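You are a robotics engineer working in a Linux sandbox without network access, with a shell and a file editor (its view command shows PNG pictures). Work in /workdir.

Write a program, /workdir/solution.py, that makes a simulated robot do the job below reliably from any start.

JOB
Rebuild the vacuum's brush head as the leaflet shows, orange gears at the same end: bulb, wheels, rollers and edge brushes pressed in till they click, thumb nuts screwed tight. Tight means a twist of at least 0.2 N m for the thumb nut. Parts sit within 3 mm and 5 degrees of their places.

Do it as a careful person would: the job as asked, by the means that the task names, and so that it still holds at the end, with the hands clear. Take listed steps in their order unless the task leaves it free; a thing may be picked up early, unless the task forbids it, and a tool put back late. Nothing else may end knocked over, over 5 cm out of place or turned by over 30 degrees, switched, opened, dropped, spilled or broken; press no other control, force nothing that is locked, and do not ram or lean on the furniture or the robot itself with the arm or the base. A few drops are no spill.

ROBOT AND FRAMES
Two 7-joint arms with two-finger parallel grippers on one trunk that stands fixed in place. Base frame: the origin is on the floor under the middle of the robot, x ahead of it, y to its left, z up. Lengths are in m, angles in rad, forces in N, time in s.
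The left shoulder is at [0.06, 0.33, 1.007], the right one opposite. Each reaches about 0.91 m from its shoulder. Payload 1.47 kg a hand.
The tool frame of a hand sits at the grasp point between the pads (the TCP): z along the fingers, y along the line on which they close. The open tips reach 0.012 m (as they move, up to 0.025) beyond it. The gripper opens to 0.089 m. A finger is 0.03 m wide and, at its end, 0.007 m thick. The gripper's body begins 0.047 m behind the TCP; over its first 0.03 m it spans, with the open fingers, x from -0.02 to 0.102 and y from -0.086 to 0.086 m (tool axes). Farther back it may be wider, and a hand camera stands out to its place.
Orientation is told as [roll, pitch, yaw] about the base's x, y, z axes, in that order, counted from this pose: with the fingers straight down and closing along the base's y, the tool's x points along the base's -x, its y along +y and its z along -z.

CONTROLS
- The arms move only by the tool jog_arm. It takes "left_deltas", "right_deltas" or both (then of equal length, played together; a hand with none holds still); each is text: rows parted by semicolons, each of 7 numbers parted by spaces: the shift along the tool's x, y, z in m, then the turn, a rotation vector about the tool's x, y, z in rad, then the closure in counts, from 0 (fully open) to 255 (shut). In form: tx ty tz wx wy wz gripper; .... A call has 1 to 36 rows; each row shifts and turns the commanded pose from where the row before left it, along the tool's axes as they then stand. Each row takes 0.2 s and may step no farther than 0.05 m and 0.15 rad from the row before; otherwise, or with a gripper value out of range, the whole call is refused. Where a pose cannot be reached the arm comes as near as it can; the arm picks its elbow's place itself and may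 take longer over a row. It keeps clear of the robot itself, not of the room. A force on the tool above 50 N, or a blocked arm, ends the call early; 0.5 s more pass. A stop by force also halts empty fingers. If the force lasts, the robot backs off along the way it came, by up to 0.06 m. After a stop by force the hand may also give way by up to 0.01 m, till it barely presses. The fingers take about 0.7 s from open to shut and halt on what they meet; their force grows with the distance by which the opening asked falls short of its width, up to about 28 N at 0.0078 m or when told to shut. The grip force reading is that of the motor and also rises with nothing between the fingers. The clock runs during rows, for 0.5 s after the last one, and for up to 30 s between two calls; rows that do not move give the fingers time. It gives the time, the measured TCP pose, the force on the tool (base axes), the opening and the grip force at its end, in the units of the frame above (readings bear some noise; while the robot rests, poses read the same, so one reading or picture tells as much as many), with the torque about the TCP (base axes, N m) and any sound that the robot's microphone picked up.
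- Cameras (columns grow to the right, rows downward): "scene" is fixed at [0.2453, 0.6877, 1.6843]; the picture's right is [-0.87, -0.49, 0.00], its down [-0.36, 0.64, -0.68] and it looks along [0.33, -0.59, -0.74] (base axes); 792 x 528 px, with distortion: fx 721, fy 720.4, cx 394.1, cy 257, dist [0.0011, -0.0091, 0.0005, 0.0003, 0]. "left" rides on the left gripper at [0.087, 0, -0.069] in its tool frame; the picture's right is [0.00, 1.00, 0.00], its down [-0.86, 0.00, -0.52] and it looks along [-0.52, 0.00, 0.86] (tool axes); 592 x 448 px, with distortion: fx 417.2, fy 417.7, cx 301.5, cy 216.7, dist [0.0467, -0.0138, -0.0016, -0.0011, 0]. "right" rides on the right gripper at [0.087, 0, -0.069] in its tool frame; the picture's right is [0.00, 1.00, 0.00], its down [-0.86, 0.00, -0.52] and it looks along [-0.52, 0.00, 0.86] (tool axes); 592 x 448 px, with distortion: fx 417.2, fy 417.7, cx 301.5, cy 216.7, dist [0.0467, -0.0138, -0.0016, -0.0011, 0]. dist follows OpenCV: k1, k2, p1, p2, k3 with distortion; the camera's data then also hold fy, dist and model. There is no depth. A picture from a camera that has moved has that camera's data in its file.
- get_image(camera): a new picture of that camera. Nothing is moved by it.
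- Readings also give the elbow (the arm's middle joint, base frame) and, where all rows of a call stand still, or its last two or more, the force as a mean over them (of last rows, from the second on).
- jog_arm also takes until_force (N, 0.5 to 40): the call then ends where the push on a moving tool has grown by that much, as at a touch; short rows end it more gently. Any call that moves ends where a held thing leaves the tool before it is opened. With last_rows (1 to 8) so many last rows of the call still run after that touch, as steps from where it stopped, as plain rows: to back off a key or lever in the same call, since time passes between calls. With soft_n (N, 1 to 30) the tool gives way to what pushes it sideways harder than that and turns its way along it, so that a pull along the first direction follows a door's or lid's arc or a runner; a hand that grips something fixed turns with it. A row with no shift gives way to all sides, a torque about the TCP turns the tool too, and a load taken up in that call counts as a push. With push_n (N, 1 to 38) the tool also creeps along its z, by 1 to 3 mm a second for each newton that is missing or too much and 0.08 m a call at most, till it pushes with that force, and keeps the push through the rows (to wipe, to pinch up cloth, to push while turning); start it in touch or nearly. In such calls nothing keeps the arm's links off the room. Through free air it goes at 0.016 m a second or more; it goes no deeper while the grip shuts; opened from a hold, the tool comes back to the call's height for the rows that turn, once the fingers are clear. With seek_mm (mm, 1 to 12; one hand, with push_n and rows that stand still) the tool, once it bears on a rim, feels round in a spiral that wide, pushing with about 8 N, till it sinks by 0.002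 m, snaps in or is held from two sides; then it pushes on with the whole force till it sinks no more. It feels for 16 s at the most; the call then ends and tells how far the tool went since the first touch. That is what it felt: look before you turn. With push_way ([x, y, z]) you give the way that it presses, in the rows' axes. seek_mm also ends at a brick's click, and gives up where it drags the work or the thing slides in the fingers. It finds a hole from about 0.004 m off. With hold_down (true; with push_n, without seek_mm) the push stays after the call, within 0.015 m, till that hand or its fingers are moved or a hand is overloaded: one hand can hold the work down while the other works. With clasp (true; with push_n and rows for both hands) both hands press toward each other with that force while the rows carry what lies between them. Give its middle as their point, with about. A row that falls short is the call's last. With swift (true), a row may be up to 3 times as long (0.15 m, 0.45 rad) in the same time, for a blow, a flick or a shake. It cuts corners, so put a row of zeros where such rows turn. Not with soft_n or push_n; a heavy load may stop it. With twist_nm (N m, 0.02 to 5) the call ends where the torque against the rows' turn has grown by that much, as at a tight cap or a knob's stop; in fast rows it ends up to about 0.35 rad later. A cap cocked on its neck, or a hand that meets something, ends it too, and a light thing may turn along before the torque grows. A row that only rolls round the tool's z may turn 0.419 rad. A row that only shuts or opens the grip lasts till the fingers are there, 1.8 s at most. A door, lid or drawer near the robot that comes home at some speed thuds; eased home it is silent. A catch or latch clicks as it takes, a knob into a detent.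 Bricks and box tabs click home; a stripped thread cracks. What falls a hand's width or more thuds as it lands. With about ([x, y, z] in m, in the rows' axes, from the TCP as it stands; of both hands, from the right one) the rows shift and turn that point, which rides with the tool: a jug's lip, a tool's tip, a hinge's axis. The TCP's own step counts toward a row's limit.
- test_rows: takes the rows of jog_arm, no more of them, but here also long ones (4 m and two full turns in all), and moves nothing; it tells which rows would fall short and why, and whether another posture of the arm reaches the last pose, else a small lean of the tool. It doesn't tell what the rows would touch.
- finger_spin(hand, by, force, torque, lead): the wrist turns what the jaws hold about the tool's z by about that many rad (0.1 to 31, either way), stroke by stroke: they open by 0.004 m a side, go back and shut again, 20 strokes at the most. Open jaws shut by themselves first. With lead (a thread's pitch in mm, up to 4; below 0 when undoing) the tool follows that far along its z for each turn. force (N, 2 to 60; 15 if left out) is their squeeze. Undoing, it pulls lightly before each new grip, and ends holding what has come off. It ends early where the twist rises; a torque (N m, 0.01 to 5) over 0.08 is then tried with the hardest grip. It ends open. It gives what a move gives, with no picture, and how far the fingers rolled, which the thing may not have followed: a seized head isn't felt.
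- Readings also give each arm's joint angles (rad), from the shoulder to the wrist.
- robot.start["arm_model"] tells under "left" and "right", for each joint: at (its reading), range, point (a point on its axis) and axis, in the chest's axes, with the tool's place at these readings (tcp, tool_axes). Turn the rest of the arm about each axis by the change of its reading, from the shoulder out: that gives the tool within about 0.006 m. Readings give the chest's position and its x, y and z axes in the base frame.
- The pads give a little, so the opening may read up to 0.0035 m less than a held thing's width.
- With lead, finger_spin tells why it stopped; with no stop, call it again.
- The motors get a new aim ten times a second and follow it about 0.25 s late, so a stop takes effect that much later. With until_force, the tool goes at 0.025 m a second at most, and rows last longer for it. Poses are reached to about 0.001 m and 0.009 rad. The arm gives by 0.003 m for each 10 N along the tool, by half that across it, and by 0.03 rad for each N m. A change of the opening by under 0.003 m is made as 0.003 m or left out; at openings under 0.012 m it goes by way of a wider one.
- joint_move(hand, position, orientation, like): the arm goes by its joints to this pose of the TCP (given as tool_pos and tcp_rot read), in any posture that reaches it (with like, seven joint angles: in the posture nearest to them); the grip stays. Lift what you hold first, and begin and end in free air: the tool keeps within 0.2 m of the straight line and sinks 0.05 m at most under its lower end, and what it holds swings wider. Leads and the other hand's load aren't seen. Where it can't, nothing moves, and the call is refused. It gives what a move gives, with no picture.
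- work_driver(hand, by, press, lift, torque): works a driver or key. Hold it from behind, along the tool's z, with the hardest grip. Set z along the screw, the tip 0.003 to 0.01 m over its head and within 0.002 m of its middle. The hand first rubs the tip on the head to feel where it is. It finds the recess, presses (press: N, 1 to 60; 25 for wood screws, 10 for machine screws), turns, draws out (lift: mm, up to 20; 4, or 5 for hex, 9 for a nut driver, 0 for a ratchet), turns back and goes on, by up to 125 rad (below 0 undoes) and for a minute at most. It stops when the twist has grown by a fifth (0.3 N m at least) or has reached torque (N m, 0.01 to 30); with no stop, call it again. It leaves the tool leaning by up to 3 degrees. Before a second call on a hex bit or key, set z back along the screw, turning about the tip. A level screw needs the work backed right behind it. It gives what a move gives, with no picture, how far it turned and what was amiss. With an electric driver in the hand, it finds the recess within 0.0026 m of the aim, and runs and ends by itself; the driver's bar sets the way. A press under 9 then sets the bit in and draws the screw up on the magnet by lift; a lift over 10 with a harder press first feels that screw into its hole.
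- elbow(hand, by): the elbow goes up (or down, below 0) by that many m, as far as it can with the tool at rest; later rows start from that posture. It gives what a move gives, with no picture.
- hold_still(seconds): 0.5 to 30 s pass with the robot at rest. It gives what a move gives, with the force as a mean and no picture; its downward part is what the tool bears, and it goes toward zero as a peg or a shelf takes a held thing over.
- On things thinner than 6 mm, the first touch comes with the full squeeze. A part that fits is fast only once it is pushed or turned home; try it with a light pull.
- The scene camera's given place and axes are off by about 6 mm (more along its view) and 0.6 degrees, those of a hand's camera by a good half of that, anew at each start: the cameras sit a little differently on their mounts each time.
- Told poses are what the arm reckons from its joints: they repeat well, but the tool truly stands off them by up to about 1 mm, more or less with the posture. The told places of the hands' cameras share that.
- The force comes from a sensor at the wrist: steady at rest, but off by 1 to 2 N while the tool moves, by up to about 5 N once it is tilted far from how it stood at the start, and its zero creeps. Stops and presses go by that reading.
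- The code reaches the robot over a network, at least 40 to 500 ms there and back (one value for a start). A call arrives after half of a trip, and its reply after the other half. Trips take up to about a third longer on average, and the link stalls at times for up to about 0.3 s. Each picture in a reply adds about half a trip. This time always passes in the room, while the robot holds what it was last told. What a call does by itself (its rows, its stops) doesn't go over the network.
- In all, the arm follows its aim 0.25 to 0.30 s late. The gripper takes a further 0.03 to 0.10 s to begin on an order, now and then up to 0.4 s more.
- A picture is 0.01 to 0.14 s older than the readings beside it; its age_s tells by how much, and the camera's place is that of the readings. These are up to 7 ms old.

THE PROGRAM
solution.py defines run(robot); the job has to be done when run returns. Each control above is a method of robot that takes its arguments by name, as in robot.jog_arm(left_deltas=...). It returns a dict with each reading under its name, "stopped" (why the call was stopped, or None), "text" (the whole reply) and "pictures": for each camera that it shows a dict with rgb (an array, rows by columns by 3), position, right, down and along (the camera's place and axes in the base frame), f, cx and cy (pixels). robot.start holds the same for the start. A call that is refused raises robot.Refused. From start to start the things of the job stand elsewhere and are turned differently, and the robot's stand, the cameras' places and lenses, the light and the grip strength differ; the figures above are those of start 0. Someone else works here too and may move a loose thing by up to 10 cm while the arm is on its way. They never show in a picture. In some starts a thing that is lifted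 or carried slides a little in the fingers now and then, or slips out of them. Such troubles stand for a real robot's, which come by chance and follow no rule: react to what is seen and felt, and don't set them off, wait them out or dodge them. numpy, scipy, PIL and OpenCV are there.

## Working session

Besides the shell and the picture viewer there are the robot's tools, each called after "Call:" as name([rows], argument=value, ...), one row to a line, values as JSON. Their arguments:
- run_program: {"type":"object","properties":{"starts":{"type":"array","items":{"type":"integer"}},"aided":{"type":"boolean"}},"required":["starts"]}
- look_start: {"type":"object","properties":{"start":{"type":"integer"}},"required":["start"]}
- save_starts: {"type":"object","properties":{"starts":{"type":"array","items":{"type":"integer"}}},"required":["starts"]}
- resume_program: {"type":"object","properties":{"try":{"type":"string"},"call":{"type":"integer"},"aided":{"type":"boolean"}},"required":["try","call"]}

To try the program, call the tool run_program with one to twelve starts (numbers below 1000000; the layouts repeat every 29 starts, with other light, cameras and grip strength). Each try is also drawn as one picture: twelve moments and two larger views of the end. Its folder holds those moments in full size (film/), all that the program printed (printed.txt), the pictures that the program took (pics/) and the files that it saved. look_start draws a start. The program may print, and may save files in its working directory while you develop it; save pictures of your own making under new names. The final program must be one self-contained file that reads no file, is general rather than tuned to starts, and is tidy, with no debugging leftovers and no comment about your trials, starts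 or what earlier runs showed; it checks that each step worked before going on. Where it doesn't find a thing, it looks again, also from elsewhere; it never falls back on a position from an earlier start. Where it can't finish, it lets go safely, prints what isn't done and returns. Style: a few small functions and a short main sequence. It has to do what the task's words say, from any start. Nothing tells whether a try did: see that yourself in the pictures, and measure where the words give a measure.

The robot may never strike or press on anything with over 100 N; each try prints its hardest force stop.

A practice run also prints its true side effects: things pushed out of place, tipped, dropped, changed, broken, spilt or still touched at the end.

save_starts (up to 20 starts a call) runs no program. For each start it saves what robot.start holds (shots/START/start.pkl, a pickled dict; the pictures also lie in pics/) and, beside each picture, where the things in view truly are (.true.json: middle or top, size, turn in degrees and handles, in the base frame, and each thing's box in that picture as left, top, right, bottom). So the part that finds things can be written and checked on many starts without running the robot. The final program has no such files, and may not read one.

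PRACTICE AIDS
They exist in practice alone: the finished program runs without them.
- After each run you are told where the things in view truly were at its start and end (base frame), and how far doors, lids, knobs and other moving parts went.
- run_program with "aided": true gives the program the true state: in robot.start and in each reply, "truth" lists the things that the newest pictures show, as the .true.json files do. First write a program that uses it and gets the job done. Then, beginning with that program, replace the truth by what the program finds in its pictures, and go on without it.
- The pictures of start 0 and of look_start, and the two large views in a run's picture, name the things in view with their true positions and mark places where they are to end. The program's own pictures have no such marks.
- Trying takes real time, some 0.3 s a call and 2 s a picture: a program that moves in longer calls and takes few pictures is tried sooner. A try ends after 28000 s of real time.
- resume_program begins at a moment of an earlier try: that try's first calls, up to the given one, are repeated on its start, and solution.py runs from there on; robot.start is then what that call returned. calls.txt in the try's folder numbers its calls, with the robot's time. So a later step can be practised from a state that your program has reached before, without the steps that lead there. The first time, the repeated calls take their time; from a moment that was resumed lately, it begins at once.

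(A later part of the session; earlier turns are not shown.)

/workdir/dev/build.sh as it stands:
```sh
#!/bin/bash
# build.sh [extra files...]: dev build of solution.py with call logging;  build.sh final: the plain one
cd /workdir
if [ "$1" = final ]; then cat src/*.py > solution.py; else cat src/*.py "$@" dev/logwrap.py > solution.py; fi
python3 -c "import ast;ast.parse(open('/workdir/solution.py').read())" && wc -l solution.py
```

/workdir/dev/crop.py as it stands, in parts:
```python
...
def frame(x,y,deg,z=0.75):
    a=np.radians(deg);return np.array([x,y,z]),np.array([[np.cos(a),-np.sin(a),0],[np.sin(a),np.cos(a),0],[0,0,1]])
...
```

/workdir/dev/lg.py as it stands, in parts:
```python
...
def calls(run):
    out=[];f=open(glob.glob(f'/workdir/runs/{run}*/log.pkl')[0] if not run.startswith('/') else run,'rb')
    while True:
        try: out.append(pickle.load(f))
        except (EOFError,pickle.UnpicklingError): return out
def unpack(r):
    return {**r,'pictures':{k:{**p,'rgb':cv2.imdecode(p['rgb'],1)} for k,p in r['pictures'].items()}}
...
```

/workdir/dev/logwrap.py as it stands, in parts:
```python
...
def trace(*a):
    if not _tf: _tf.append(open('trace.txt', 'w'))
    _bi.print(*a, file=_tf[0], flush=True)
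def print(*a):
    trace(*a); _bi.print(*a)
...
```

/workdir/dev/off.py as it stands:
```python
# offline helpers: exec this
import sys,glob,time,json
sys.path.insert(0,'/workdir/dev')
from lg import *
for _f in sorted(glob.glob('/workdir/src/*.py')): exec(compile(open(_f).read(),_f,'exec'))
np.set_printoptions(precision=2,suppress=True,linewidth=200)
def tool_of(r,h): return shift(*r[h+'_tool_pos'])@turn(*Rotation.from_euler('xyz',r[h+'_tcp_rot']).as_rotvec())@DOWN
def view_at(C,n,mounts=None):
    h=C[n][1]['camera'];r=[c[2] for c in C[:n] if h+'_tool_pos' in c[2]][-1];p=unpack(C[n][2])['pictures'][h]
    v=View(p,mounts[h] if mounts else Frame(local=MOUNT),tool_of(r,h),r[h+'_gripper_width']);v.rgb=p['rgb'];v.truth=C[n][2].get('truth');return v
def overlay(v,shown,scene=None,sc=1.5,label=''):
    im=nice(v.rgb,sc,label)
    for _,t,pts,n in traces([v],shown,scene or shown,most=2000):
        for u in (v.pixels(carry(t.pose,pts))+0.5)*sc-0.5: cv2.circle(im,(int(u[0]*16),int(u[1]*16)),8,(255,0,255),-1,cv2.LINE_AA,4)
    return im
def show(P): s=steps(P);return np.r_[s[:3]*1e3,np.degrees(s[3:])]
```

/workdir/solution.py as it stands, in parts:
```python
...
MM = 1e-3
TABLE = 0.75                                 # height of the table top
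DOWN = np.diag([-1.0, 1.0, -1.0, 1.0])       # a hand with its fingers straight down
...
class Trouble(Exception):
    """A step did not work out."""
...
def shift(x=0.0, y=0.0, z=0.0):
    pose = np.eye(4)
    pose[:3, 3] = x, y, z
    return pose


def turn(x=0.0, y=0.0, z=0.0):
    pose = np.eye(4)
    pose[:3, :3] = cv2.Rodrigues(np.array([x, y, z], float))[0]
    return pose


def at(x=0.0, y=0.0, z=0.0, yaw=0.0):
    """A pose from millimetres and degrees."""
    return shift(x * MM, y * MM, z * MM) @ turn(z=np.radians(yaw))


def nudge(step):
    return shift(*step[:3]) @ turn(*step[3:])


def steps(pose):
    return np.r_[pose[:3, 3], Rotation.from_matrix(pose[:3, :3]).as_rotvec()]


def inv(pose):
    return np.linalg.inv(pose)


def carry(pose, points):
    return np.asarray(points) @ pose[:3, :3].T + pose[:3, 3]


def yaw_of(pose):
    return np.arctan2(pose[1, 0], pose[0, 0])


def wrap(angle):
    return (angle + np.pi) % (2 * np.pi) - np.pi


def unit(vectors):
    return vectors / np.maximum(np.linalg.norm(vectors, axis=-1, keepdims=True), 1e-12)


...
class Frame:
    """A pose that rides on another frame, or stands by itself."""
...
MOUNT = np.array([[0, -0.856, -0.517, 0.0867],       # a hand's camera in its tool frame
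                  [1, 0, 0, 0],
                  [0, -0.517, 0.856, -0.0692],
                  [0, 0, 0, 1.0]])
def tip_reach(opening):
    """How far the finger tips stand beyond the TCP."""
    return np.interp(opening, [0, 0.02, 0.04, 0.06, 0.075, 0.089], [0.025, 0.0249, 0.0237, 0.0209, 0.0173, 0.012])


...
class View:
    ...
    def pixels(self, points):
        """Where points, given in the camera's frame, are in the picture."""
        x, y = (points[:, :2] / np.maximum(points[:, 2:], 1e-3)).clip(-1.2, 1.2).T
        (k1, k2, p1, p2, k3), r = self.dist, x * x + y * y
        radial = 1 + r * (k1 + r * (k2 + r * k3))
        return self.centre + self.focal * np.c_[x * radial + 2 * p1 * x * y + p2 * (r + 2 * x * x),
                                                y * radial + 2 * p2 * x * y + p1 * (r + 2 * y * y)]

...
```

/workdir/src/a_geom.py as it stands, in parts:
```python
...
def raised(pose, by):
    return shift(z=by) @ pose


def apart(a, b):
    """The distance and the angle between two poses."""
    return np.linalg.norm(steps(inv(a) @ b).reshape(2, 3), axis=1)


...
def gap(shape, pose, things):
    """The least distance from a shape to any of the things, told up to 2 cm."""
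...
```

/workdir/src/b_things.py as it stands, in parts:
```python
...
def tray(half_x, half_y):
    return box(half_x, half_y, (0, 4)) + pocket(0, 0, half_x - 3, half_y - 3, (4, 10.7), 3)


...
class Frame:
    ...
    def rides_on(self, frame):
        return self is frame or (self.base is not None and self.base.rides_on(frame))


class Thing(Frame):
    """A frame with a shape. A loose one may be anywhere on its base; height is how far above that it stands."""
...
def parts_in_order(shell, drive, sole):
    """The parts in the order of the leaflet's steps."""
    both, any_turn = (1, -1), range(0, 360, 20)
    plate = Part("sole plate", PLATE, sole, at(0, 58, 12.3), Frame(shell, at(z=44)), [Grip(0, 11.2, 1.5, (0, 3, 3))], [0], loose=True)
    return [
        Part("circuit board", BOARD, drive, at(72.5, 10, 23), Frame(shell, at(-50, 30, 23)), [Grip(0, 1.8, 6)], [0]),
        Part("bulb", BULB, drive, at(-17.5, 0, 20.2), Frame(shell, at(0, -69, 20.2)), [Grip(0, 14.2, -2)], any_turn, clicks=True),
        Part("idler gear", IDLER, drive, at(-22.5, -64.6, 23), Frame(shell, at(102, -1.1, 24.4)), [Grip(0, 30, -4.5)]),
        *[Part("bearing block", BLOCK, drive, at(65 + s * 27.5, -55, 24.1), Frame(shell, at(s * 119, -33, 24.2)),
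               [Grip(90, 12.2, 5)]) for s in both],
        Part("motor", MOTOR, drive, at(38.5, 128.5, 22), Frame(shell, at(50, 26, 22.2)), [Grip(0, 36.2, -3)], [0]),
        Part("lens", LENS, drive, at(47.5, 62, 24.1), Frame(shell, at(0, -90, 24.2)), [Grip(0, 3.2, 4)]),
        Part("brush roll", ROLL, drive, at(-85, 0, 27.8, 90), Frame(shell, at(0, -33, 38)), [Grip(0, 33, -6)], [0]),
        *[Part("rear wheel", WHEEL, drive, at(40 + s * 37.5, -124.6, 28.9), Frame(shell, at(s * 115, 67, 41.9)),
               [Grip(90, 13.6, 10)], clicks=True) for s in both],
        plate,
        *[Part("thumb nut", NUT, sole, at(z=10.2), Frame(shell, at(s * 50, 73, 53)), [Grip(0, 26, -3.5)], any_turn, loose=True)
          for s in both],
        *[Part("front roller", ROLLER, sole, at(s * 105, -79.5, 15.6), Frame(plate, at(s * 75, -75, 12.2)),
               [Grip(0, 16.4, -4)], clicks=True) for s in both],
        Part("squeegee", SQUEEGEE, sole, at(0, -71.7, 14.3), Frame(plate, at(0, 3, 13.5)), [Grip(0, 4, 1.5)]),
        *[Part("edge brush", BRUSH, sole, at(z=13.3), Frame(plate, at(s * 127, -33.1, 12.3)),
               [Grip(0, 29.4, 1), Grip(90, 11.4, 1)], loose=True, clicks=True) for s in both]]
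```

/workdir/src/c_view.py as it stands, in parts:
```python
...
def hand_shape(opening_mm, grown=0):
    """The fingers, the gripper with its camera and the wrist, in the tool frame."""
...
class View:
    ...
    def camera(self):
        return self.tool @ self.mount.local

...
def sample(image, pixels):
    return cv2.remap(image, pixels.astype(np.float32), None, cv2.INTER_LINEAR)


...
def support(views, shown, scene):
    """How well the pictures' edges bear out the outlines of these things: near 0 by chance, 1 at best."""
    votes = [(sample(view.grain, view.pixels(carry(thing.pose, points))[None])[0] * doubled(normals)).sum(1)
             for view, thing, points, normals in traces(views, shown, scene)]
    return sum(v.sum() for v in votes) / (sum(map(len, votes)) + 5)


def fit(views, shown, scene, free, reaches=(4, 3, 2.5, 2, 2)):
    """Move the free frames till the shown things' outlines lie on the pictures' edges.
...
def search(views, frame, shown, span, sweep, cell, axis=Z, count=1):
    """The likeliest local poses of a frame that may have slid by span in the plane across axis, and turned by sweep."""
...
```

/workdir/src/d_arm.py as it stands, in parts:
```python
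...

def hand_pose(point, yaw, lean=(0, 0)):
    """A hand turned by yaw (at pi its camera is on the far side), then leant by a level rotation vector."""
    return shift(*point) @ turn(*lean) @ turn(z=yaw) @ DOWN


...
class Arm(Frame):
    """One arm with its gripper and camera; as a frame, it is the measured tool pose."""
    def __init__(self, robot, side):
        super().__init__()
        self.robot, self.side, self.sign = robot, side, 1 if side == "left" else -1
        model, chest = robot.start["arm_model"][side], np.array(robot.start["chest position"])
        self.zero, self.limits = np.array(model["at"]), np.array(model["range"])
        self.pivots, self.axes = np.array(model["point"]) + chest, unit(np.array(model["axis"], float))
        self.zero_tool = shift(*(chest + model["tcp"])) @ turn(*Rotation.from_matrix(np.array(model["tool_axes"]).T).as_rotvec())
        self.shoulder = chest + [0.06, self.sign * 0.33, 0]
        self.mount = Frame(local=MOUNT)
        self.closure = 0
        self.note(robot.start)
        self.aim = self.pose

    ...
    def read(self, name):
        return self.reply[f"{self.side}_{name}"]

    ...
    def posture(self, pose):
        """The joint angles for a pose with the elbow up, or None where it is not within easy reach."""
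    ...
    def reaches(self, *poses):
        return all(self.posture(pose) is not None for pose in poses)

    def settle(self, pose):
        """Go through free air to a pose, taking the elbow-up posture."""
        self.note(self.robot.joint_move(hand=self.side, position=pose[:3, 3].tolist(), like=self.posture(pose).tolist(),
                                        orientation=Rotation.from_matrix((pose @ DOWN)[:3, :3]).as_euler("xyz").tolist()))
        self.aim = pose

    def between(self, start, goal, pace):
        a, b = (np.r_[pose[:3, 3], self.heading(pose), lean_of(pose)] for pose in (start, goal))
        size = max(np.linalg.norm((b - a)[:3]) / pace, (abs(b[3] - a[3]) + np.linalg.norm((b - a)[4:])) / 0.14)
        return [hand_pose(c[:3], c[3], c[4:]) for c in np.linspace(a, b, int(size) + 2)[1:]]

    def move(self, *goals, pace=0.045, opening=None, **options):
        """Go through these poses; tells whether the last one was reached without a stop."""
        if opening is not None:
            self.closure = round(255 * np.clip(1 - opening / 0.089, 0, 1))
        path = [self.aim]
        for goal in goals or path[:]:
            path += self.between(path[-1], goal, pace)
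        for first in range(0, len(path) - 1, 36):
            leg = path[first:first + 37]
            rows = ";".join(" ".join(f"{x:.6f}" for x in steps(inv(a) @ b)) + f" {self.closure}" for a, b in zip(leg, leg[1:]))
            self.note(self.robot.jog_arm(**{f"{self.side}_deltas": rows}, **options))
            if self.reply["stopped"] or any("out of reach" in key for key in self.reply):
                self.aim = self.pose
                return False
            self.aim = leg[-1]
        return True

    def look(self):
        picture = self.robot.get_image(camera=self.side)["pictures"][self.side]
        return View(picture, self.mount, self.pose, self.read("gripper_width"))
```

```bash
cd /workdir; python3 - <<'E'
s=open('src/d_arm.py').read()
s=s.replace('''def hand_pose(''','''HOVER = TABLE + 0.145        # at this height of the TCP, a held part clears everything on the table


def hand_pose(''')
s=s.replace('''    def look(self):''','''    def travel(self, goal, opening=None):
        """Go up, across and down to a pose."""
        self.move(*[raised(pose, max(HOVER - pose[2, 3], 0)) for pose in (self.aim, goal)], goal, opening=opening)
        if apart(self.pose, goal)[0] > 0.01:
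            raise Trouble(f"the {self.side} arm was stopped on its way: {self.reply['stopped']}")

    def park(self):
        if apart(self.aim, self.home)[0] > 0.01:
            self.travel(self.home)
            if abs(self.read("joint angles")[2]) > 0.25:
                self.settle(self.home)

    def look(self):''')
s=s.replace('''        self.closure = 0
''','''        self.home = hand_pose([0.42, self.sign * 0.42, TABLE + 0.23], np.pi)
        self.closure = 0
''')
s=s.replace('''        path = [self.aim]
        for goal in goals or path[:]:
            path += self.between(path[-1], goal, pace)
''','''        path = [self.aim]
        for goal in goals:
            path += self.between(path[-1], goal, pace)
        path += path * (len(path) == 1)
''')
s=s.replace("np.linspace(a, b, int(size) + 2)[1:]]","np.linspace(a, b, int(size + 1.999))[1:]]")
open('src/d_arm.py','w').write(s)
E
cat > src/e_bench.py <<'E'


# ---------------------------------------------------------------- finding things

SEEN = 0.47                              # the support from which a thing counts as seen
STANDING = (3, 3, 1, 0.15, 0.15, 2)      # how far a fit may move a thing that stands on something flat


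def levelled(local, height):
    return shift(*local[:2, 3], height) @ turn(z=yaw_of(local))


def viewpoint(target, distance, yaw, lean=(0, 0)):
    """The hand pose from which the camera has the target in the free part of its picture."""
    pose = hand_pose([0, 0, 0], yaw, lean)
    return shift(*target - carry(pose @ MOUNT, unit(np.array([0, -0.1, 1])) * distance)) @ pose


class Bench:
    """The arms, and what is known of the things on the table."""

    def __init__(self, robot):
        self.arms = Arm(robot, "left"), Arm(robot, "right")
        self.table = Frame(local=shift(z=TABLE))
        self.shell = Thing("shell", SHELL, self.table)
        self.trays = Thing("drive tray", DRIVE_TRAY, self.table), Thing("sole tray", SOLE_TRAY, self.table)
        self.parts = parts_in_order(self.shell, *self.trays)
        self.known, self.edge = [], None

    def fixtures(self, thing):
        """A thing with the parts that are held fast on it."""
        fast = [part for part in self.parts if not part.loose and thing in (part.base, part.base.base) and part is not thing]
        return [thing] + [each for part in fast for each in self.fixtures(part)]

    def others(self, thing):
        return [other for other in self.known if not other.rides_on(thing)]

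    def take_turn(self, arm):
        """Get the other arm out of the way of this one."""
        for other in self.arms:
            if other is not arm:
                other.park()

    def match(self, views, thing, starts, span, sweep):
        """Put a thing where it best fits the pictures, from these local poses; tell the support."""
        shown, others = self.fixtures(thing), self.others(thing)
        scene = others + shown + [part for part in self.known if part.rides_on(thing) and part not in shown]
        cell, results = np.clip(min(span, thing.shape.radius) / 25, 0.0015, 0.006), [(0, thing.local)]
        for start in starts:
            thing.local = start
            for thing.local in search(views, thing, shown, span, sweep, cell, count=1 if span < 0.03 else 6):
                if cell > 0.003:
                    thing.local = search(views, thing, shown, 1.4 * cell, 0.06, 0.002)[0]
                fit(views, shown, scene, {thing: STANDING})
                if all(other.shape.distance(carry(inv(other.pose), [thing.pose[:3, 3]])) > 0.004
                       for other in others if isinstance(other, Part) and thing in self.parts):
                    results.append((support(views, shown, scene), thing.local))
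        score, thing.local = max(results, key=lambda result: result[0])
        return score

    def rests(self, thing, point):
        """The local poses in which a thing may lie over a point of the base frame."""
        x, y, _ = carry(inv(thing.ground), point)
        floor = 0 if thing.base is self.table else 0.0123 if thing.name == "sole plate" else 0.004
        turns = [turn()] + [turn(y=np.pi / 2)] * (thing.name == "edge brush")
        return [shift(x, y, floor - carry(rest, thing.shape.skin)[:, 2].min()) @ rest for rest in turns]

    def spot(self, view, thing, point, span):
        """Search one picture round a point for a thing, in any turn; tell the support."""
        sweep = 0 if thing.name == "thumb nut" else np.pi
        return self.match([view], thing, self.rests(thing, point), span, sweep)

    def overview(self, arm, y):
        self.take_turn(arm)
        arm.travel(hand_pose([0.62, y, TABLE + 0.43], np.pi, (0, -0.58)), opening=0.089)
        return arm.look()

    def find(self, thing, views=()):
        """Search the whole table for a thing: in the given overviews, then in new ones."""
        last = thing.pose[1, 3]
        stands = sorted([(arm, arm.sign * y) for arm in self.arms for y in (0.05, 0.25, 0.45)], key=lambda stand: abs(stand[1] - last))
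        for view in itertools.chain(views, (self.overview(*stand) for stand in stands)):
            if self.spot(view, thing, [0.68, view.camera[1, 3], TABLE], 0.25) > SEEN + 0.04:
                self.known = [other for other in self.known if other not in self.fixtures(thing)] + self.fixtures(thing)
                return
        raise Trouble(f"the {thing.name} is nowhere to be seen")

    def follow(self, view, thing):
        """Correct a standing thing's pose from a picture that should show it; tell whether it did."""
        before = thing.local
        if (self.match([view], thing, [levelled(before, 0)], 0.012, 0.06) > SEEN
                or self.match([view], thing, [levelled(before, 0)], 0.13, np.pi) > SEEN + 0.06):
            return True
        thing.local = before
        return False

    def front_edge(self, view):
        """Where the table ends towards the robot: the strongest change of colour in front of the trays."""
        xs = np.arange(0.3, min(tray.pose[0, 3] for tray in self.trays) - 0.16, 0.002)
        strips = [[(x, view.camera[1, 3] + y, TABLE) for y in np.linspace(-0.15, 0.15, 31)] for x in xs]
        colours = np.median(sample(view.tones, np.array([view.pixels(strip) for strip in strips])), axis=1)[:, 1:]
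        return xs[3:-3][np.linalg.norm(colours[6:] - colours[:-6], axis=1)[xs[3:-3] > 0].argmax()]

    def survey(self):
        for arm in self.arms:
            arm.settle(arm.home)
        left, right = [[self.overview(arm, arm.sign * y) for y in (0.33, 0.05)] for arm in self.arms]
        self.find(self.shell, [left[1], right[1]])
        self.find(self.trays[0], left + right)
        self.find(self.trays[1], right + left)
        for part in self.parts:
            if part.loose:
                self.find(part, right)
        self.edge = np.mean([self.front_edge(view) for view in (left[1], right[1])])

    def calibrate(self, arm):
        """Learn how the camera sits on the hand, from looks at the shell with the hand turned and leant."""
        self.take_turn(arm)
        views, middle = [], carry(self.shell.pose, [0, 0, 0.02])
        for swing, lean in (-1.7, 0), (-0.85, 0.4), (0, 0), (0.85, 0.4), (1.7, 0):
            bearing = arm.bearing(self.shell.pose)
            poses = [viewpoint(middle - back * np.array([np.cos(bearing), np.sin(bearing), 0]), 0.25, bearing + np.pi + swing,
                               lean * np.array([np.sin(bearing), -np.cos(bearing)])) for back in (0, 0.03, 0.06, 0.09)]
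            arm.travel(next(pose for pose in poses if arm.reaches(pose)), opening=0.089)
            views.append(arm.look())
        for _ in range(2):
            places = [self.shell.pose[:3, 3] for view in views if self.match([view], self.shell, [levelled(self.shell.local, 0)], 0.018, 0.06)]
            errors = np.vstack([np.c_[np.eye(3), view.tool[:3, :3]] for view in views] + [np.eye(6)[2]])
            place, offset = np.linalg.lstsq(errors, np.r_[np.concatenate(places), TABLE], rcond=None)[0].reshape(2, 3)
            arm.mount.local = shift(*-offset) @ arm.mount.local
            self.shell.local = levelled(shift(*place) @ turn(z=yaw_of(self.shell.local)), 0)
            fit(views, [self.shell], self.known, {self.shell: (5, 5, 1, 0.1, 0.1, 3), arm.mount: (5, 5, 5, 1, 1, 1)}, (5, 4, 3, 2.5, 2, 2, 2))
        return min(support([view], [self.shell], self.known) for view in views) > SEEN

    def clearance(self, pose, opening, things):
        """How near a hand in that pose comes to the table or to these things."""
        shape = hand_shape(round(opening / MM))
        return min(gap(shape, pose, things), carry(pose, shape.skin)[:, 2].min() - TABLE)
E
cat > src/f_drag.py <<'E'


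# ---------------------------------------------------------------- sliding the shell and the trays within reach

FACING = -np.pi / 2          # the yaw at which the shell and the trays are worked on


def handles(bench, thing):
    """Grasps on a thing's walls, in its own frame."""
    x, y = np.array([0.1385, 0.0935] if thing is bench.shell else thing.shape.skin.max(0)[:2] - 0.0015)
    tips = 0.03 if thing is bench.shell else 0.0055
    spots = [(s * x, along * y, 90) for s in (-1, 1) for along in (-0.72, -0.3, 0.2, 0.6)]
    spots += [(along * x, s * y, 0) for s in (-1, 1) for along in (-0.7, -0.35, 0, 0.35, 0.7)]
    grasps = [shift(x, y, tips + tip_reach(0)) @ at(yaw=yaw + flip) @ DOWN for x, y, yaw in spots for flip in (0, 180)]
    return [grasp for grasp in grasps if thing.shape.distance(carry(grasp, [[0, 0, tip_reach(0) - 0.001]])) < 0]


def route(start, *goals):
    """Poses on the table in short steps from start through the goals."""
    poses = [start]
    for goal in goals:
        last = poses[-1]
        way, angle = (goal - last)[:3, 3], wrap(yaw_of(goal) - yaw_of(last))
        count = int(max(np.linalg.norm(way) / 0.03, abs(angle) / 0.25)) + 1
        poses += [nudge(last, np.r_[way, 0, 0, angle] * k / count) for k in range(1, count + 1)]
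    return poses


def best_pull(bench, thing, poses):
    """The arm and handle that take a thing farthest along these poses, and how many of them."""
    free = [arm for arm in bench.arms if not any(part.base is arm for part in bench.parts)]
    pulls = []
    for handle in handles(bench, thing):
        if bench.clearance(thing.pose @ handle, 0.018, [other for other in bench.known if other is not thing]) > 0.003:
            for arm in free:
                count = len(list(itertools.takewhile(lambda pose: arm.reaches(pose @ handle), poses)))
                if count > 1 and arm.reaches(raised(poses[0] @ handle, 0.11), raised(poses[count - 1] @ handle, 0.11)):
                    lever = abs(np.cross(poses[0][:3, :3] @ handle[:3, 3], unit((poses[count - 1] - poses[0])[:3, 3]))[2])
                    effort = lever + np.linalg.norm((poses[0] @ handle)[:3, 3] - arm.shoulder) + 0.02 * abs(arm.posture(poses[0] @ handle)[6])
                    pulls.append((count - effort, arm, handle, count))
    if not pulls:
        raise Trouble(f"no hand can get hold of the {thing.name}")
    return max(pulls, key=lambda pull: pull[0])[1:]


def slide(bench, thing, goal, via=None):
    """Slide the shell or a tray over the table to a pose, holding it by a wall, in as many pulls as it takes."""
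    for _ in range(7):
        distance, angle = apart(thing.pose, goal)
        if distance < 0.012 and angle < 0.09:
            return
        start = levelled(thing.pose, TABLE)
        poses = route(start, *([via(start)] if via else []), goal)
        arm, handle, count = best_pull(bench, thing, poses)
        bench.take_turn(arm)
        arm.travel(raised(start @ handle, 0.11), opening=0.06)
        if not bench.follow(arm.look(), thing):
            bench.find(thing)
        elif apart(thing.pose, start)[0] < 0.025:
            grasp = levelled(thing.pose, TABLE) @ handle
            arm.move(raised(grasp, 0.06), raised(grasp, 0.035), opening=0.018)
            if arm.move(grasp, until_force=5):
                arm.move(opening=0)
                arm.move(*[pose @ handle for pose in poses[1:count]], pace=0.016)
                thing.put(arm.pose @ inv(handle), bench.table)
                arm.move(opening=0.018)
            arm.travel(raised(arm.aim, 0.11))
            arm.move(opening=0.06)
            if not bench.follow(arm.look(), thing):
                bench.find(thing)
    raise Trouble(f"the {thing.name} would not slide into place")


def arrange(bench, y):
    """Bring the trays within reach, and the shell to the table's front between them."""
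    drive, sole = bench.trays
    slide(bench, drive, hand_pose([0.63, max(drive.pose[1, 3], 0.365), TABLE], FACING) @ DOWN)
    slide(bench, sole, hand_pose([min(sole.pose[0, 3], 0.67), min(sole.pose[1, 3], -0.385), TABLE], FACING) @ DOWN)
    goal = shift(bench.edge + 0.095, y, TABLE) @ turn(z=FACING)

    def room_to_turn(start):
        if apart(start, goal)[1] < 0.5:
            return start
        return shift(min(start[0, 3], bench.edge + 0.14), np.clip(start[1, 3], -0.04, 0.04), TABLE) @ turn(z=yaw_of(start))

    slide(bench, bench.shell, goal, room_to_turn)
E
cat > dev/ex5.py <<'E'


def _wrap(cls, name, fmt):
    f = getattr(cls, name)
    def g(*a, **k):
        r = f(*a, **k); trace('    ' + name, fmt(r, *a, **k)); return r
    setattr(cls, name, g)
def _show(P):
    s = steps(P); return np.round(np.r_[s[:3] * 1e3, np.degrees(s[3:])], 1).tolist()
_wrap(Bench, 'match', lambda r, s, v, t, st, sp, sw: '%s span %.3f -> %.2f %s' % (t.name, sp, r, _show(t.local)))
_wrap(Bench, 'calibrate', lambda r, s, a: (r, np.round(steps(inv(MOUNT) @ a.mount.local) * 1e3, 1).tolist(), _show(s.shell.local)))
def run(robot):
    b = Bench(robot); b.survey(); print('edge', b.edge)
    arrange(b, 0.04)
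    for a in b.arms[::-1]: print(b.calibrate(a))
E
dev/build.sh dev/ex5.py
cat > dev/fake.py <<'E'
# replay a log offline against the current solution.py, as far as the calls agree:  fake.py run
import sys,os;sys.path.insert(0,'/workdir/dev')
from lg import *
C=calls('/workdir/runs/'+sys.argv[1]+'/log.pkl');os.makedirs('/tmp/replay',exist_ok=True);os.chdir('/tmp/replay')
class End(BaseException): pass
class R:
    start=unpack(C[0][2]);n=0
    class Refused(Exception): pass
    def __getattr__(s,name):
        def call(**k):
            R.n+=1
            if R.n>=len(C) or C[R.n][0]!=name or (len(sys.argv)>2 and R.n>int(sys.argv[2])): print('diverged at',R.n,name,str(k)[:200]);raise End
            return unpack(C[R.n][2])
        return call
exec(compile(open('/workdir/solution.py').read(),'/workdir/solution.py','exec'))
try: run(R())
except End: pass
E
cat > /tmp/t4.py <<'E'
exec(open('/workdir/dev/off.py').read())
for st in(1,3,5,10):
    C=calls(f'/workdir/runs/007_start{st}/log.pkl')
    class R: start=unpack(C[0][2])
    b=Bench(R);t0=time.time()
    left,right=[view_at(C,4),view_at(C,6)],[view_at(C,9),view_at(C,11)]
    b.find(b.shell,[left[1],right[1]]);b.find(b.trays[0],left+right);b.find(b.trays[1],right+left)
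    for p in b.parts:
        if p.loose: b.find(p,right);print(p.name,show(p.local))
    b.edge=b.front_edge(left[1]);print(b.edge,b.front_edge(right[1]),time.time()-t0)
    def slide(bench,thing,goal,via=None):
        for _ in range(5):
            d,a=apart(thing.pose,goal)
            if d<0.012 and a<0.09: return
            start=levelled(thing.pose,TABLE);poses=route(start,*([via(start)] if via else []),goal);t0=time.time()
            arm,h,c=best_pull(bench,thing,poses);thing.put(poses[c-1],b.table);print(' ',thing.name,arm.side,h[:3,3]*1e3,c,len(poses),show(thing.pose),'%.1f'%(time.time()-t0))
    arrange(b,0.04)
E
python3 /tmp/t4.py
```

```text
886 solution.py
sole plate [-0.26 58.37 12.91  0.03  0.01 -0.04]
thumb nut [  30.02 -124.7     9.98   -0.      0.      0.  ]
thumb nut [ -33.37 -149.04    9.99    0.     -0.      0.  ]
edge brush [  68.71 -138.42    9.72 -115.1    22.61  115.09]
edge brush [ -95.26 -130.     13.23   -0.      0.     90.29]
0.34 0.33 21.313231706619263
  drive tray left [  43.23 -163.5    30.5 ] 4 4 [630.   415.45 750.     0.     0.   -90.  ] 0.6
  sole tray right [ 148.1  -115.42   30.5 ] 7 7 [ 670. -385.  750.    0.    0.  -90.] 0.5
  shell left [ 48.48 -93.5   55.  ] 10 10 [435.  40. 750.   0.   0. -90.] 1.0
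sole plate [-2.56 58.4  11.74  0.   -0.01 -0.  ]
thumb nut [  28.18 -123.82    9.95   -0.      0.      0.  ]
thumb nut [ -30.68 -124.04    9.95   -0.      0.      0.  ]
edge brush [  76.64 -134.21    9.7   -22.31   87.98   22.31]
edge brush [ -95.04 -112.      9.69   83.94   58.46  -83.94]
0.334 0.332 19.985350847244263
  drive tray left [  43.23 -163.5    30.5 ] 5 5 [630.   432.56 750.     0.     0.   -90.  ] 0.5
  sole tray right [ 148.1  -115.42   30.5 ] 7 7 [ 670. -385.  750.   -0.   -0.  -90.] 0.6
  shell left [-138.5   -28.05   55.  ] 17 17 [429.  40. 750.   0.   0. -90.] 1.2
sole plate [ 0.39 58.3  12.18  0.02  0.01 -0.04]
thumb nut [ -30.09 -124.36    9.98   -0.     -0.      0.  ]
thumb nut [  29.92 -124.53    9.99    0.     -0.     -0.  ]
edge brush [ -78.63 -120.71    9.69  123.16    8.56 -123.16]
edge brush [  81.79 -143.13    9.71  -26.92   87.04   26.92]
0.332 0.332 20.03740620613098
  drive tray left [ -86.45 -163.5    30.5 ] 7 7 [630. 365. 750.   0.   0. -90.] 0.5
  sole tray right [   0.  -160.3   30.5] 3 3 [ 670.   -417.51  750.      0.      0.    -90.  ] 0.5
  shell right [-96.95  93.5   55.  ] 17 17 [427.  40. 750.   0.   0. -90.] 1.3
sole plate [ 24.97 112.08  12.5    0.     0.    91.05]
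thumb nut [ -11.65 -113.61    9.96   -0.     -0.      0.  ]
thumb nut [  30.18 -124.64    9.96   -0.     -0.      0.  ]
edge brush [ -63.74 -124.56    9.65  -10.1    89.59   10.09]
edge brush [  94.9  -129.42   13.25   -0.      0.     89.59]
0.34 0.332 31.918663024902344
  drive tray left [ -86.45 -163.5    30.5 ] 6 6 [630. 365. 750.   0.   0. -90.] 0.8
  sole tray right [  51.84 -160.3    30.5 ] 2 2 [ 670. -385.  750.   -0.   -0.  -90.] 0.7
  shell left [-138.5   18.7   55. ] 14 14 [435.  40. 750.   0.   0. -90.] 1.2
```

```bash
cd /workdir; python3 - <<'E'
s=open('src/e_bench.py').read()
i=s.index("        xs = np.arange(0.3,");j=s.index("    def survey")
s=s[:i]+'''        x, y, _ = view.camera[:3, 3]
        xs = np.arange(x - 0.25, min(tray.pose[0, 3] for tray in self.trays) - 0.16, 0.002)
        strips = [view.pixels([(x, y + aside, TABLE) for aside in np.linspace(-0.15, 0.15, 31)]) for x in xs]
        colours = np.median(sample(view.tones, np.array(strips)), axis=1)[:, 1:]
        return xs[3:-3][np.linalg.norm(colours[6:] - colours[:-6], axis=1).argmax()]

'''+s[j:]
open('src/e_bench.py','w').write(s)
E
dev/build.sh dev/ex5.py; sed -i 's/for st in(1,3,5,10)/for st in(3,)/' /tmp/t4.py; python3 /tmp/t4.py | tail -4
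```

```text
887 solution.py
0.5256437238677635 0.5360522510178899 19.665799617767334
  drive tray left [  43.23 -163.5    30.5 ] 5 5 [630.   432.56 750.     0.     0.   -90.  ] 0.5
  sole tray right [ 148.1  -115.42   30.5 ] 7 7 [ 670. -385.  750.   -0.   -0.  -90.] 0.6
  shell left [-96.95 -93.5   55.  ] 11 11 [620.64  40.   750.     0.     0.   -90.  ] 0.9
```

Call:
run_program(starts=[0,3,5,10], aided=true)

```text
start 0: the program ran to its end; ended at 143 s after 67 calls; force stops 0; side effects: none; picture: runs/008_start0/film.png
truly, at the start (base frame, m): brush head shell middle [0.698, -0.045, 0.78], turned -89.0 degrees; brush roll middle [0.7, 0.337, 0.778], turned 2.0 degrees; brush motor middle [0.833, 0.208, 0.772], turned -88.0 degrees; idler gear middle [0.638, 0.273, 0.773], turned -88.0 degrees; circuit board middle [0.716, 0.18, 0.773], turned -88.0 degrees; headlamp lens middle [0.767, 0.207, 0.774], turned -88.0 degrees; sole plate middle [0.748, -0.38, 0.771], turned -90.0 degrees; squeegee strip middle [0.618, -0.38, 0.764], turned -90.0 degrees; bearing block middle [0.649, 0.213, 0.774], turned -88.0 degrees; bearing block middle [0.651, 0.158, 0.774], turned -88.0 degrees; headlamp bulb middle [0.702, 0.27, 0.77], turned -88.0 degrees; rear wheel middle [0.579, 0.246, 0.779], turned -88.0 degrees; front roller middle [0.61, -0.275, 0.766], turned -90.0 degrees; edge brush middle [0.544, -0.304, 0.76], turned 98.0 degrees; thumb nut middle [0.574, -0.354, 0.76], turned -24.0 degrees; rear wheel middle [0.581, 0.171, 0.779], turned -88.0 degrees
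truly, at the end (base frame, m): brush head shell middle [0.573, 0.035, 0.78], turned -90.0 degrees; brush roll middle [0.631, 0.445, 0.778], turned 0.0 degrees; brush motor middle [0.758, 0.311, 0.772], turned -90.0 degrees; idler gear middle [0.565, 0.383, 0.773], turned -90.0 degrees; circuit board middle [0.64, 0.288, 0.773], turned -90.0 degrees; headlamp lens middle [0.691, 0.312, 0.774], turned -90.0 degrees; sole plate middle [0.731, -0.383, 0.771], turned -90.0 degrees; bearing block middle [0.574, 0.323, 0.774], turned -90.0 degrees; bearing block middle [0.574, 0.268, 0.774], turned -90.0 degrees; headlamp bulb middle [0.63, 0.378, 0.77], turned -90.0 degrees; rear wheel middle [0.505, 0.358, 0.779], turned -90.0 degrees; front roller middle [0.593, -0.278, 0.766], turned -90.0 degrees; rear wheel middle [0.504, 0.283, 0.779], turned -90.0 degrees; brush head sole tray middle [0.673, -0.383, 0.759], turned -90.0 degrees; brush head drive tray middle [0.629, 0.358, 0.767], turned -90.0 degrees; brush head leaflet middle [0.994, -0.073, 0.883], turned -89.0 degrees
edge 0.4778005064010258
True
True

start 3: the program ran to its end; ended at 152 s after 67 calls; force stops 0; side effects: none; picture: runs/008_start3/film.png
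truly, at the start (base frame, m): brush head shell middle [0.741, 0.117, 0.78], turned -6.0 degrees; brush roll middle [0.75, 0.518, 0.778], turned 0.0 degrees; brush motor middle [0.879, 0.385, 0.772], turned -90.0 degrees; idler gear middle [0.686, 0.456, 0.773], turned -90.0 degrees; circuit board middle [0.761, 0.361, 0.773], turned -90.0 degrees; headlamp lens middle [0.813, 0.386, 0.774], turned -90.0 degrees; sole plate middle [0.798, -0.23, 0.771], turned -90.0 degrees; squeegee strip middle [0.668, -0.23, 0.764], turned -90.0 degrees; bearing block middle [0.696, 0.396, 0.774], turned -90.0 degrees; bearing block middle [0.696, 0.341, 0.774], turned -90.0 degrees; headlamp bulb middle [0.751, 0.451, 0.77], turned -90.0 degrees; rear wheel middle [0.626, 0.43, 0.779], turned -90.0 degrees; front roller middle [0.66, -0.125, 0.766], turned -90.0 degrees; edge brush middle [0.627, -0.135, 0.76], turned 159.0 degrees; thumb nut middle [0.615, -0.2, 0.76], turned -90.0 degrees; rear wheel middle [0.626, 0.355, 0.779], turned -90.0 degrees
truly, at the end (base frame, m): brush head shell middle [0.628, 0.035, 0.78], turned -90.0 degrees; brush roll middle [0.631, 0.522, 0.778], turned 0.0 degrees; brush motor middle [0.759, 0.388, 0.772], turned -90.0 degrees; idler gear middle [0.565, 0.46, 0.773], turned -90.0 degrees; circuit board middle [0.639, 0.365, 0.773], turned -90.0 degrees; headlamp lens middle [0.691, 0.389, 0.774], turned -90.0 degrees; sole plate middle [0.727, -0.381, 0.771], turned -90.0 degrees; squeegee strip middle [0.597, -0.382, 0.764], turned -90.0 degrees; bearing block middle [0.575, 0.4, 0.774], turned -90.0 degrees; bearing block middle [0.575, 0.345, 0.774], turned -90.0 degrees; headlamp bulb middle [0.63, 0.455, 0.77], turned -90.0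 degrees; rear wheel middle [0.505, 0.435, 0.779], turned -90.0 degrees; front roller middle [0.588, -0.277, 0.766], turned -90.0 degrees; edge brush middle [0.555, -0.288, 0.76], turned 167.0 degrees; thumb nut middle [0.543, -0.352, 0.76], turned -90.0 degrees; rear wheel middle [0.505, 0.36, 0.779], turned -90.0 degrees
edge 0.5326055681323403
False
True

start 5: the program ran to its end; ended at 153 s after 72 calls; force stops 0; side effects: none; picture: runs/008_start5/film.png
truly, at the start (base frame, m): brush head shell middle [0.691, -0.105, 0.78], turned 15.0 degrees; brush roll middle [0.697, 0.314, 0.778], turned 1.0 degrees; brush motor middle [0.827, 0.183, 0.772], turned -89.0 degrees; idler gear middle [0.633, 0.251, 0.773], turned -89.0 degrees; circuit board middle [0.709, 0.157, 0.773], turned -89.0 degrees; headlamp lens middle [0.761, 0.183, 0.774], turned -89.0 degrees; sole plate middle [0.758, -0.422, 0.771], turned -94.0 degrees; squeegee strip middle [0.628, -0.413, 0.764], turned -94.0 degrees; bearing block middle [0.644, 0.191, 0.774], turned -89.0 degrees; bearing block middle [0.645, 0.136, 0.774], turned -89.0 degrees; headlamp bulb middle [0.698, 0.247, 0.77], turned -89.0 degrees; rear wheel middle [0.574, 0.225, 0.779], turned -89.0 degrees; front roller middle [0.628, -0.308, 0.766], turned -94.0 degrees; edge brush middle [0.584, -0.331, 0.76], turned 96.0 degrees; thumb nut middle [0.577, -0.38, 0.76], turned -94.0 degrees; rear wheel middle [0.575, 0.15, 0.779], turned -89.0 degrees
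truly, at the end (base frame, m): brush head shell middle [0.599, 0.042, 0.78], turned -90.0 degrees; brush roll middle [0.629, 0.45, 0.778], turned 0.0 degrees; brush motor middle [0.757, 0.316, 0.772], turned -90.0 degrees; idler gear middle [0.564, 0.388, 0.773], turned -90.0 degrees; circuit board middle [0.638, 0.292, 0.773], turned -90.0 degrees; headlamp lens middle [0.69, 0.317, 0.774], turned -90.0 degrees; sole plate middle [0.732, -0.411, 0.771], turned -90.0 degrees; squeegee strip middle [0.602, -0.411, 0.764], turned -90.0 degrees; bearing block middle [0.574, 0.328, 0.774], turned -90.0 degrees; bearing block middle [0.573, 0.273, 0.774], turned -90.0 degrees; headlamp bulb middle [0.629, 0.382, 0.77], turned -90.0 degrees; front roller middle [0.594, -0.306, 0.766], turned -90.0 degrees; edge brush middle [0.552, -0.332, 0.76], turned 100.0 degrees; thumb nut middle [0.549, -0.381, 0.76], turned -90.0 degrees; front roller middle [0.594, -0.516, 0.766], turned -90.0 degrees; edge brush middle [0.531, -0.494, 0.76], turned -55.0 degrees
edge 0.5074454802608052
True
True

start 10: the program crashed; ended at 164 s after 83 calls; force stops 0; side effects: none; picture: runs/008_start10/film.png
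truly, at the start (base frame, m): brush head shell middle [0.682, -0.023, 0.78], turned -10.0 degrees; brush roll middle [0.701, 0.346, 0.778], turned -1.0 degrees; brush motor middle [0.829, 0.211, 0.772], turned -91.0 degrees; idler gear middle [0.636, 0.284, 0.773], turned -91.0 degrees; circuit board middle [0.71, 0.188, 0.773], turned -91.0 degrees; headlamp lens middle [0.762, 0.213, 0.774], turned -91.0 degrees; sole plate middle [0.802, -0.405, 0.77], turned 1.0 degrees; squeegee strip middle [0.618, -0.38, 0.764], turned -90.0 degrees; bearing block middle [0.645, 0.224, 0.774], turned -91.0 degrees; bearing block middle [0.645, 0.169, 0.774], turned -91.0 degrees; headlamp bulb middle [0.701, 0.278, 0.77], turned -91.0 degrees; rear wheel middle [0.576, 0.26, 0.779], turned -91.0 degrees; front roller middle [0.61, -0.275, 0.766], turned -90.0 degrees; edge brush middle [0.565, -0.316, 0.76], turned -78.0 degrees; thumb nut middle [0.576, -0.368, 0.76], turned 21.0 degrees; rear wheel middle [0.575, 0.185, 0.779], turned -91.0 degrees
truly, at the end (base frame, m): brush head shell middle [0.682, -0.023, 0.78], turned -10.0 degrees; brush roll middle [0.631, 0.449, 0.778], turned -1.0 degrees; brush motor middle [0.757, 0.314, 0.772], turned -91.0 degrees; idler gear middle [0.564, 0.387, 0.773], turned -91.0 degrees; circuit board middle [0.638, 0.291, 0.773], turned -91.0 degrees; headlamp lens middle [0.691, 0.316, 0.774], turned -91.0 degrees; sole plate middle [0.786, -0.406, 0.77], turned 1.0 degrees; bearing block middle [0.574, 0.327, 0.774], turned -91.0 degrees; bearing block middle [0.573, 0.272, 0.774], turned -91.0 degrees; headlamp bulb middle [0.63, 0.381, 0.77], turned -91.0 degrees; rear wheel middle [0.504, 0.363, 0.779], turned -91.0 degrees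; front roller middle [0.594, -0.277, 0.766], turned -90.0 degrees; rear wheel middle [0.504, 0.288, 0.779], turned -90.0 degrees; brush head sole tray middle [0.674, -0.382, 0.759], turned -90.0 degrees; brush head drive tray middle [0.629, 0.361, 0.767], turned -91.0 degrees; brush head leaflet middle [0.998, 0.014, 0.883], turned -94.0 degrees
edge 0.48145080802151496
Traceback (most recent call last):
  File "solution.py", line 887, in run
    _run(_Log(robot))
    ~~~~^^^^^^^^^^^^^
  File "solution.py", line 849, in run
    arrange(b, 0.04)
    ~~~~~~~^^^^^^^^^
  File "solution.py", line 835, in arrange
    slide(bench, bench.shell, goal, room_to_turn)
    ~~~~~^^^^^^^^^^^^^^^^^^^^^^^^^^^^^^^^^^^^^^^^
  File "solution.py", line 820, in slide
    raise Trouble(f"the {thing.name} would not slide into place")
<run_path>.Trouble: the shell would not slide into place
```

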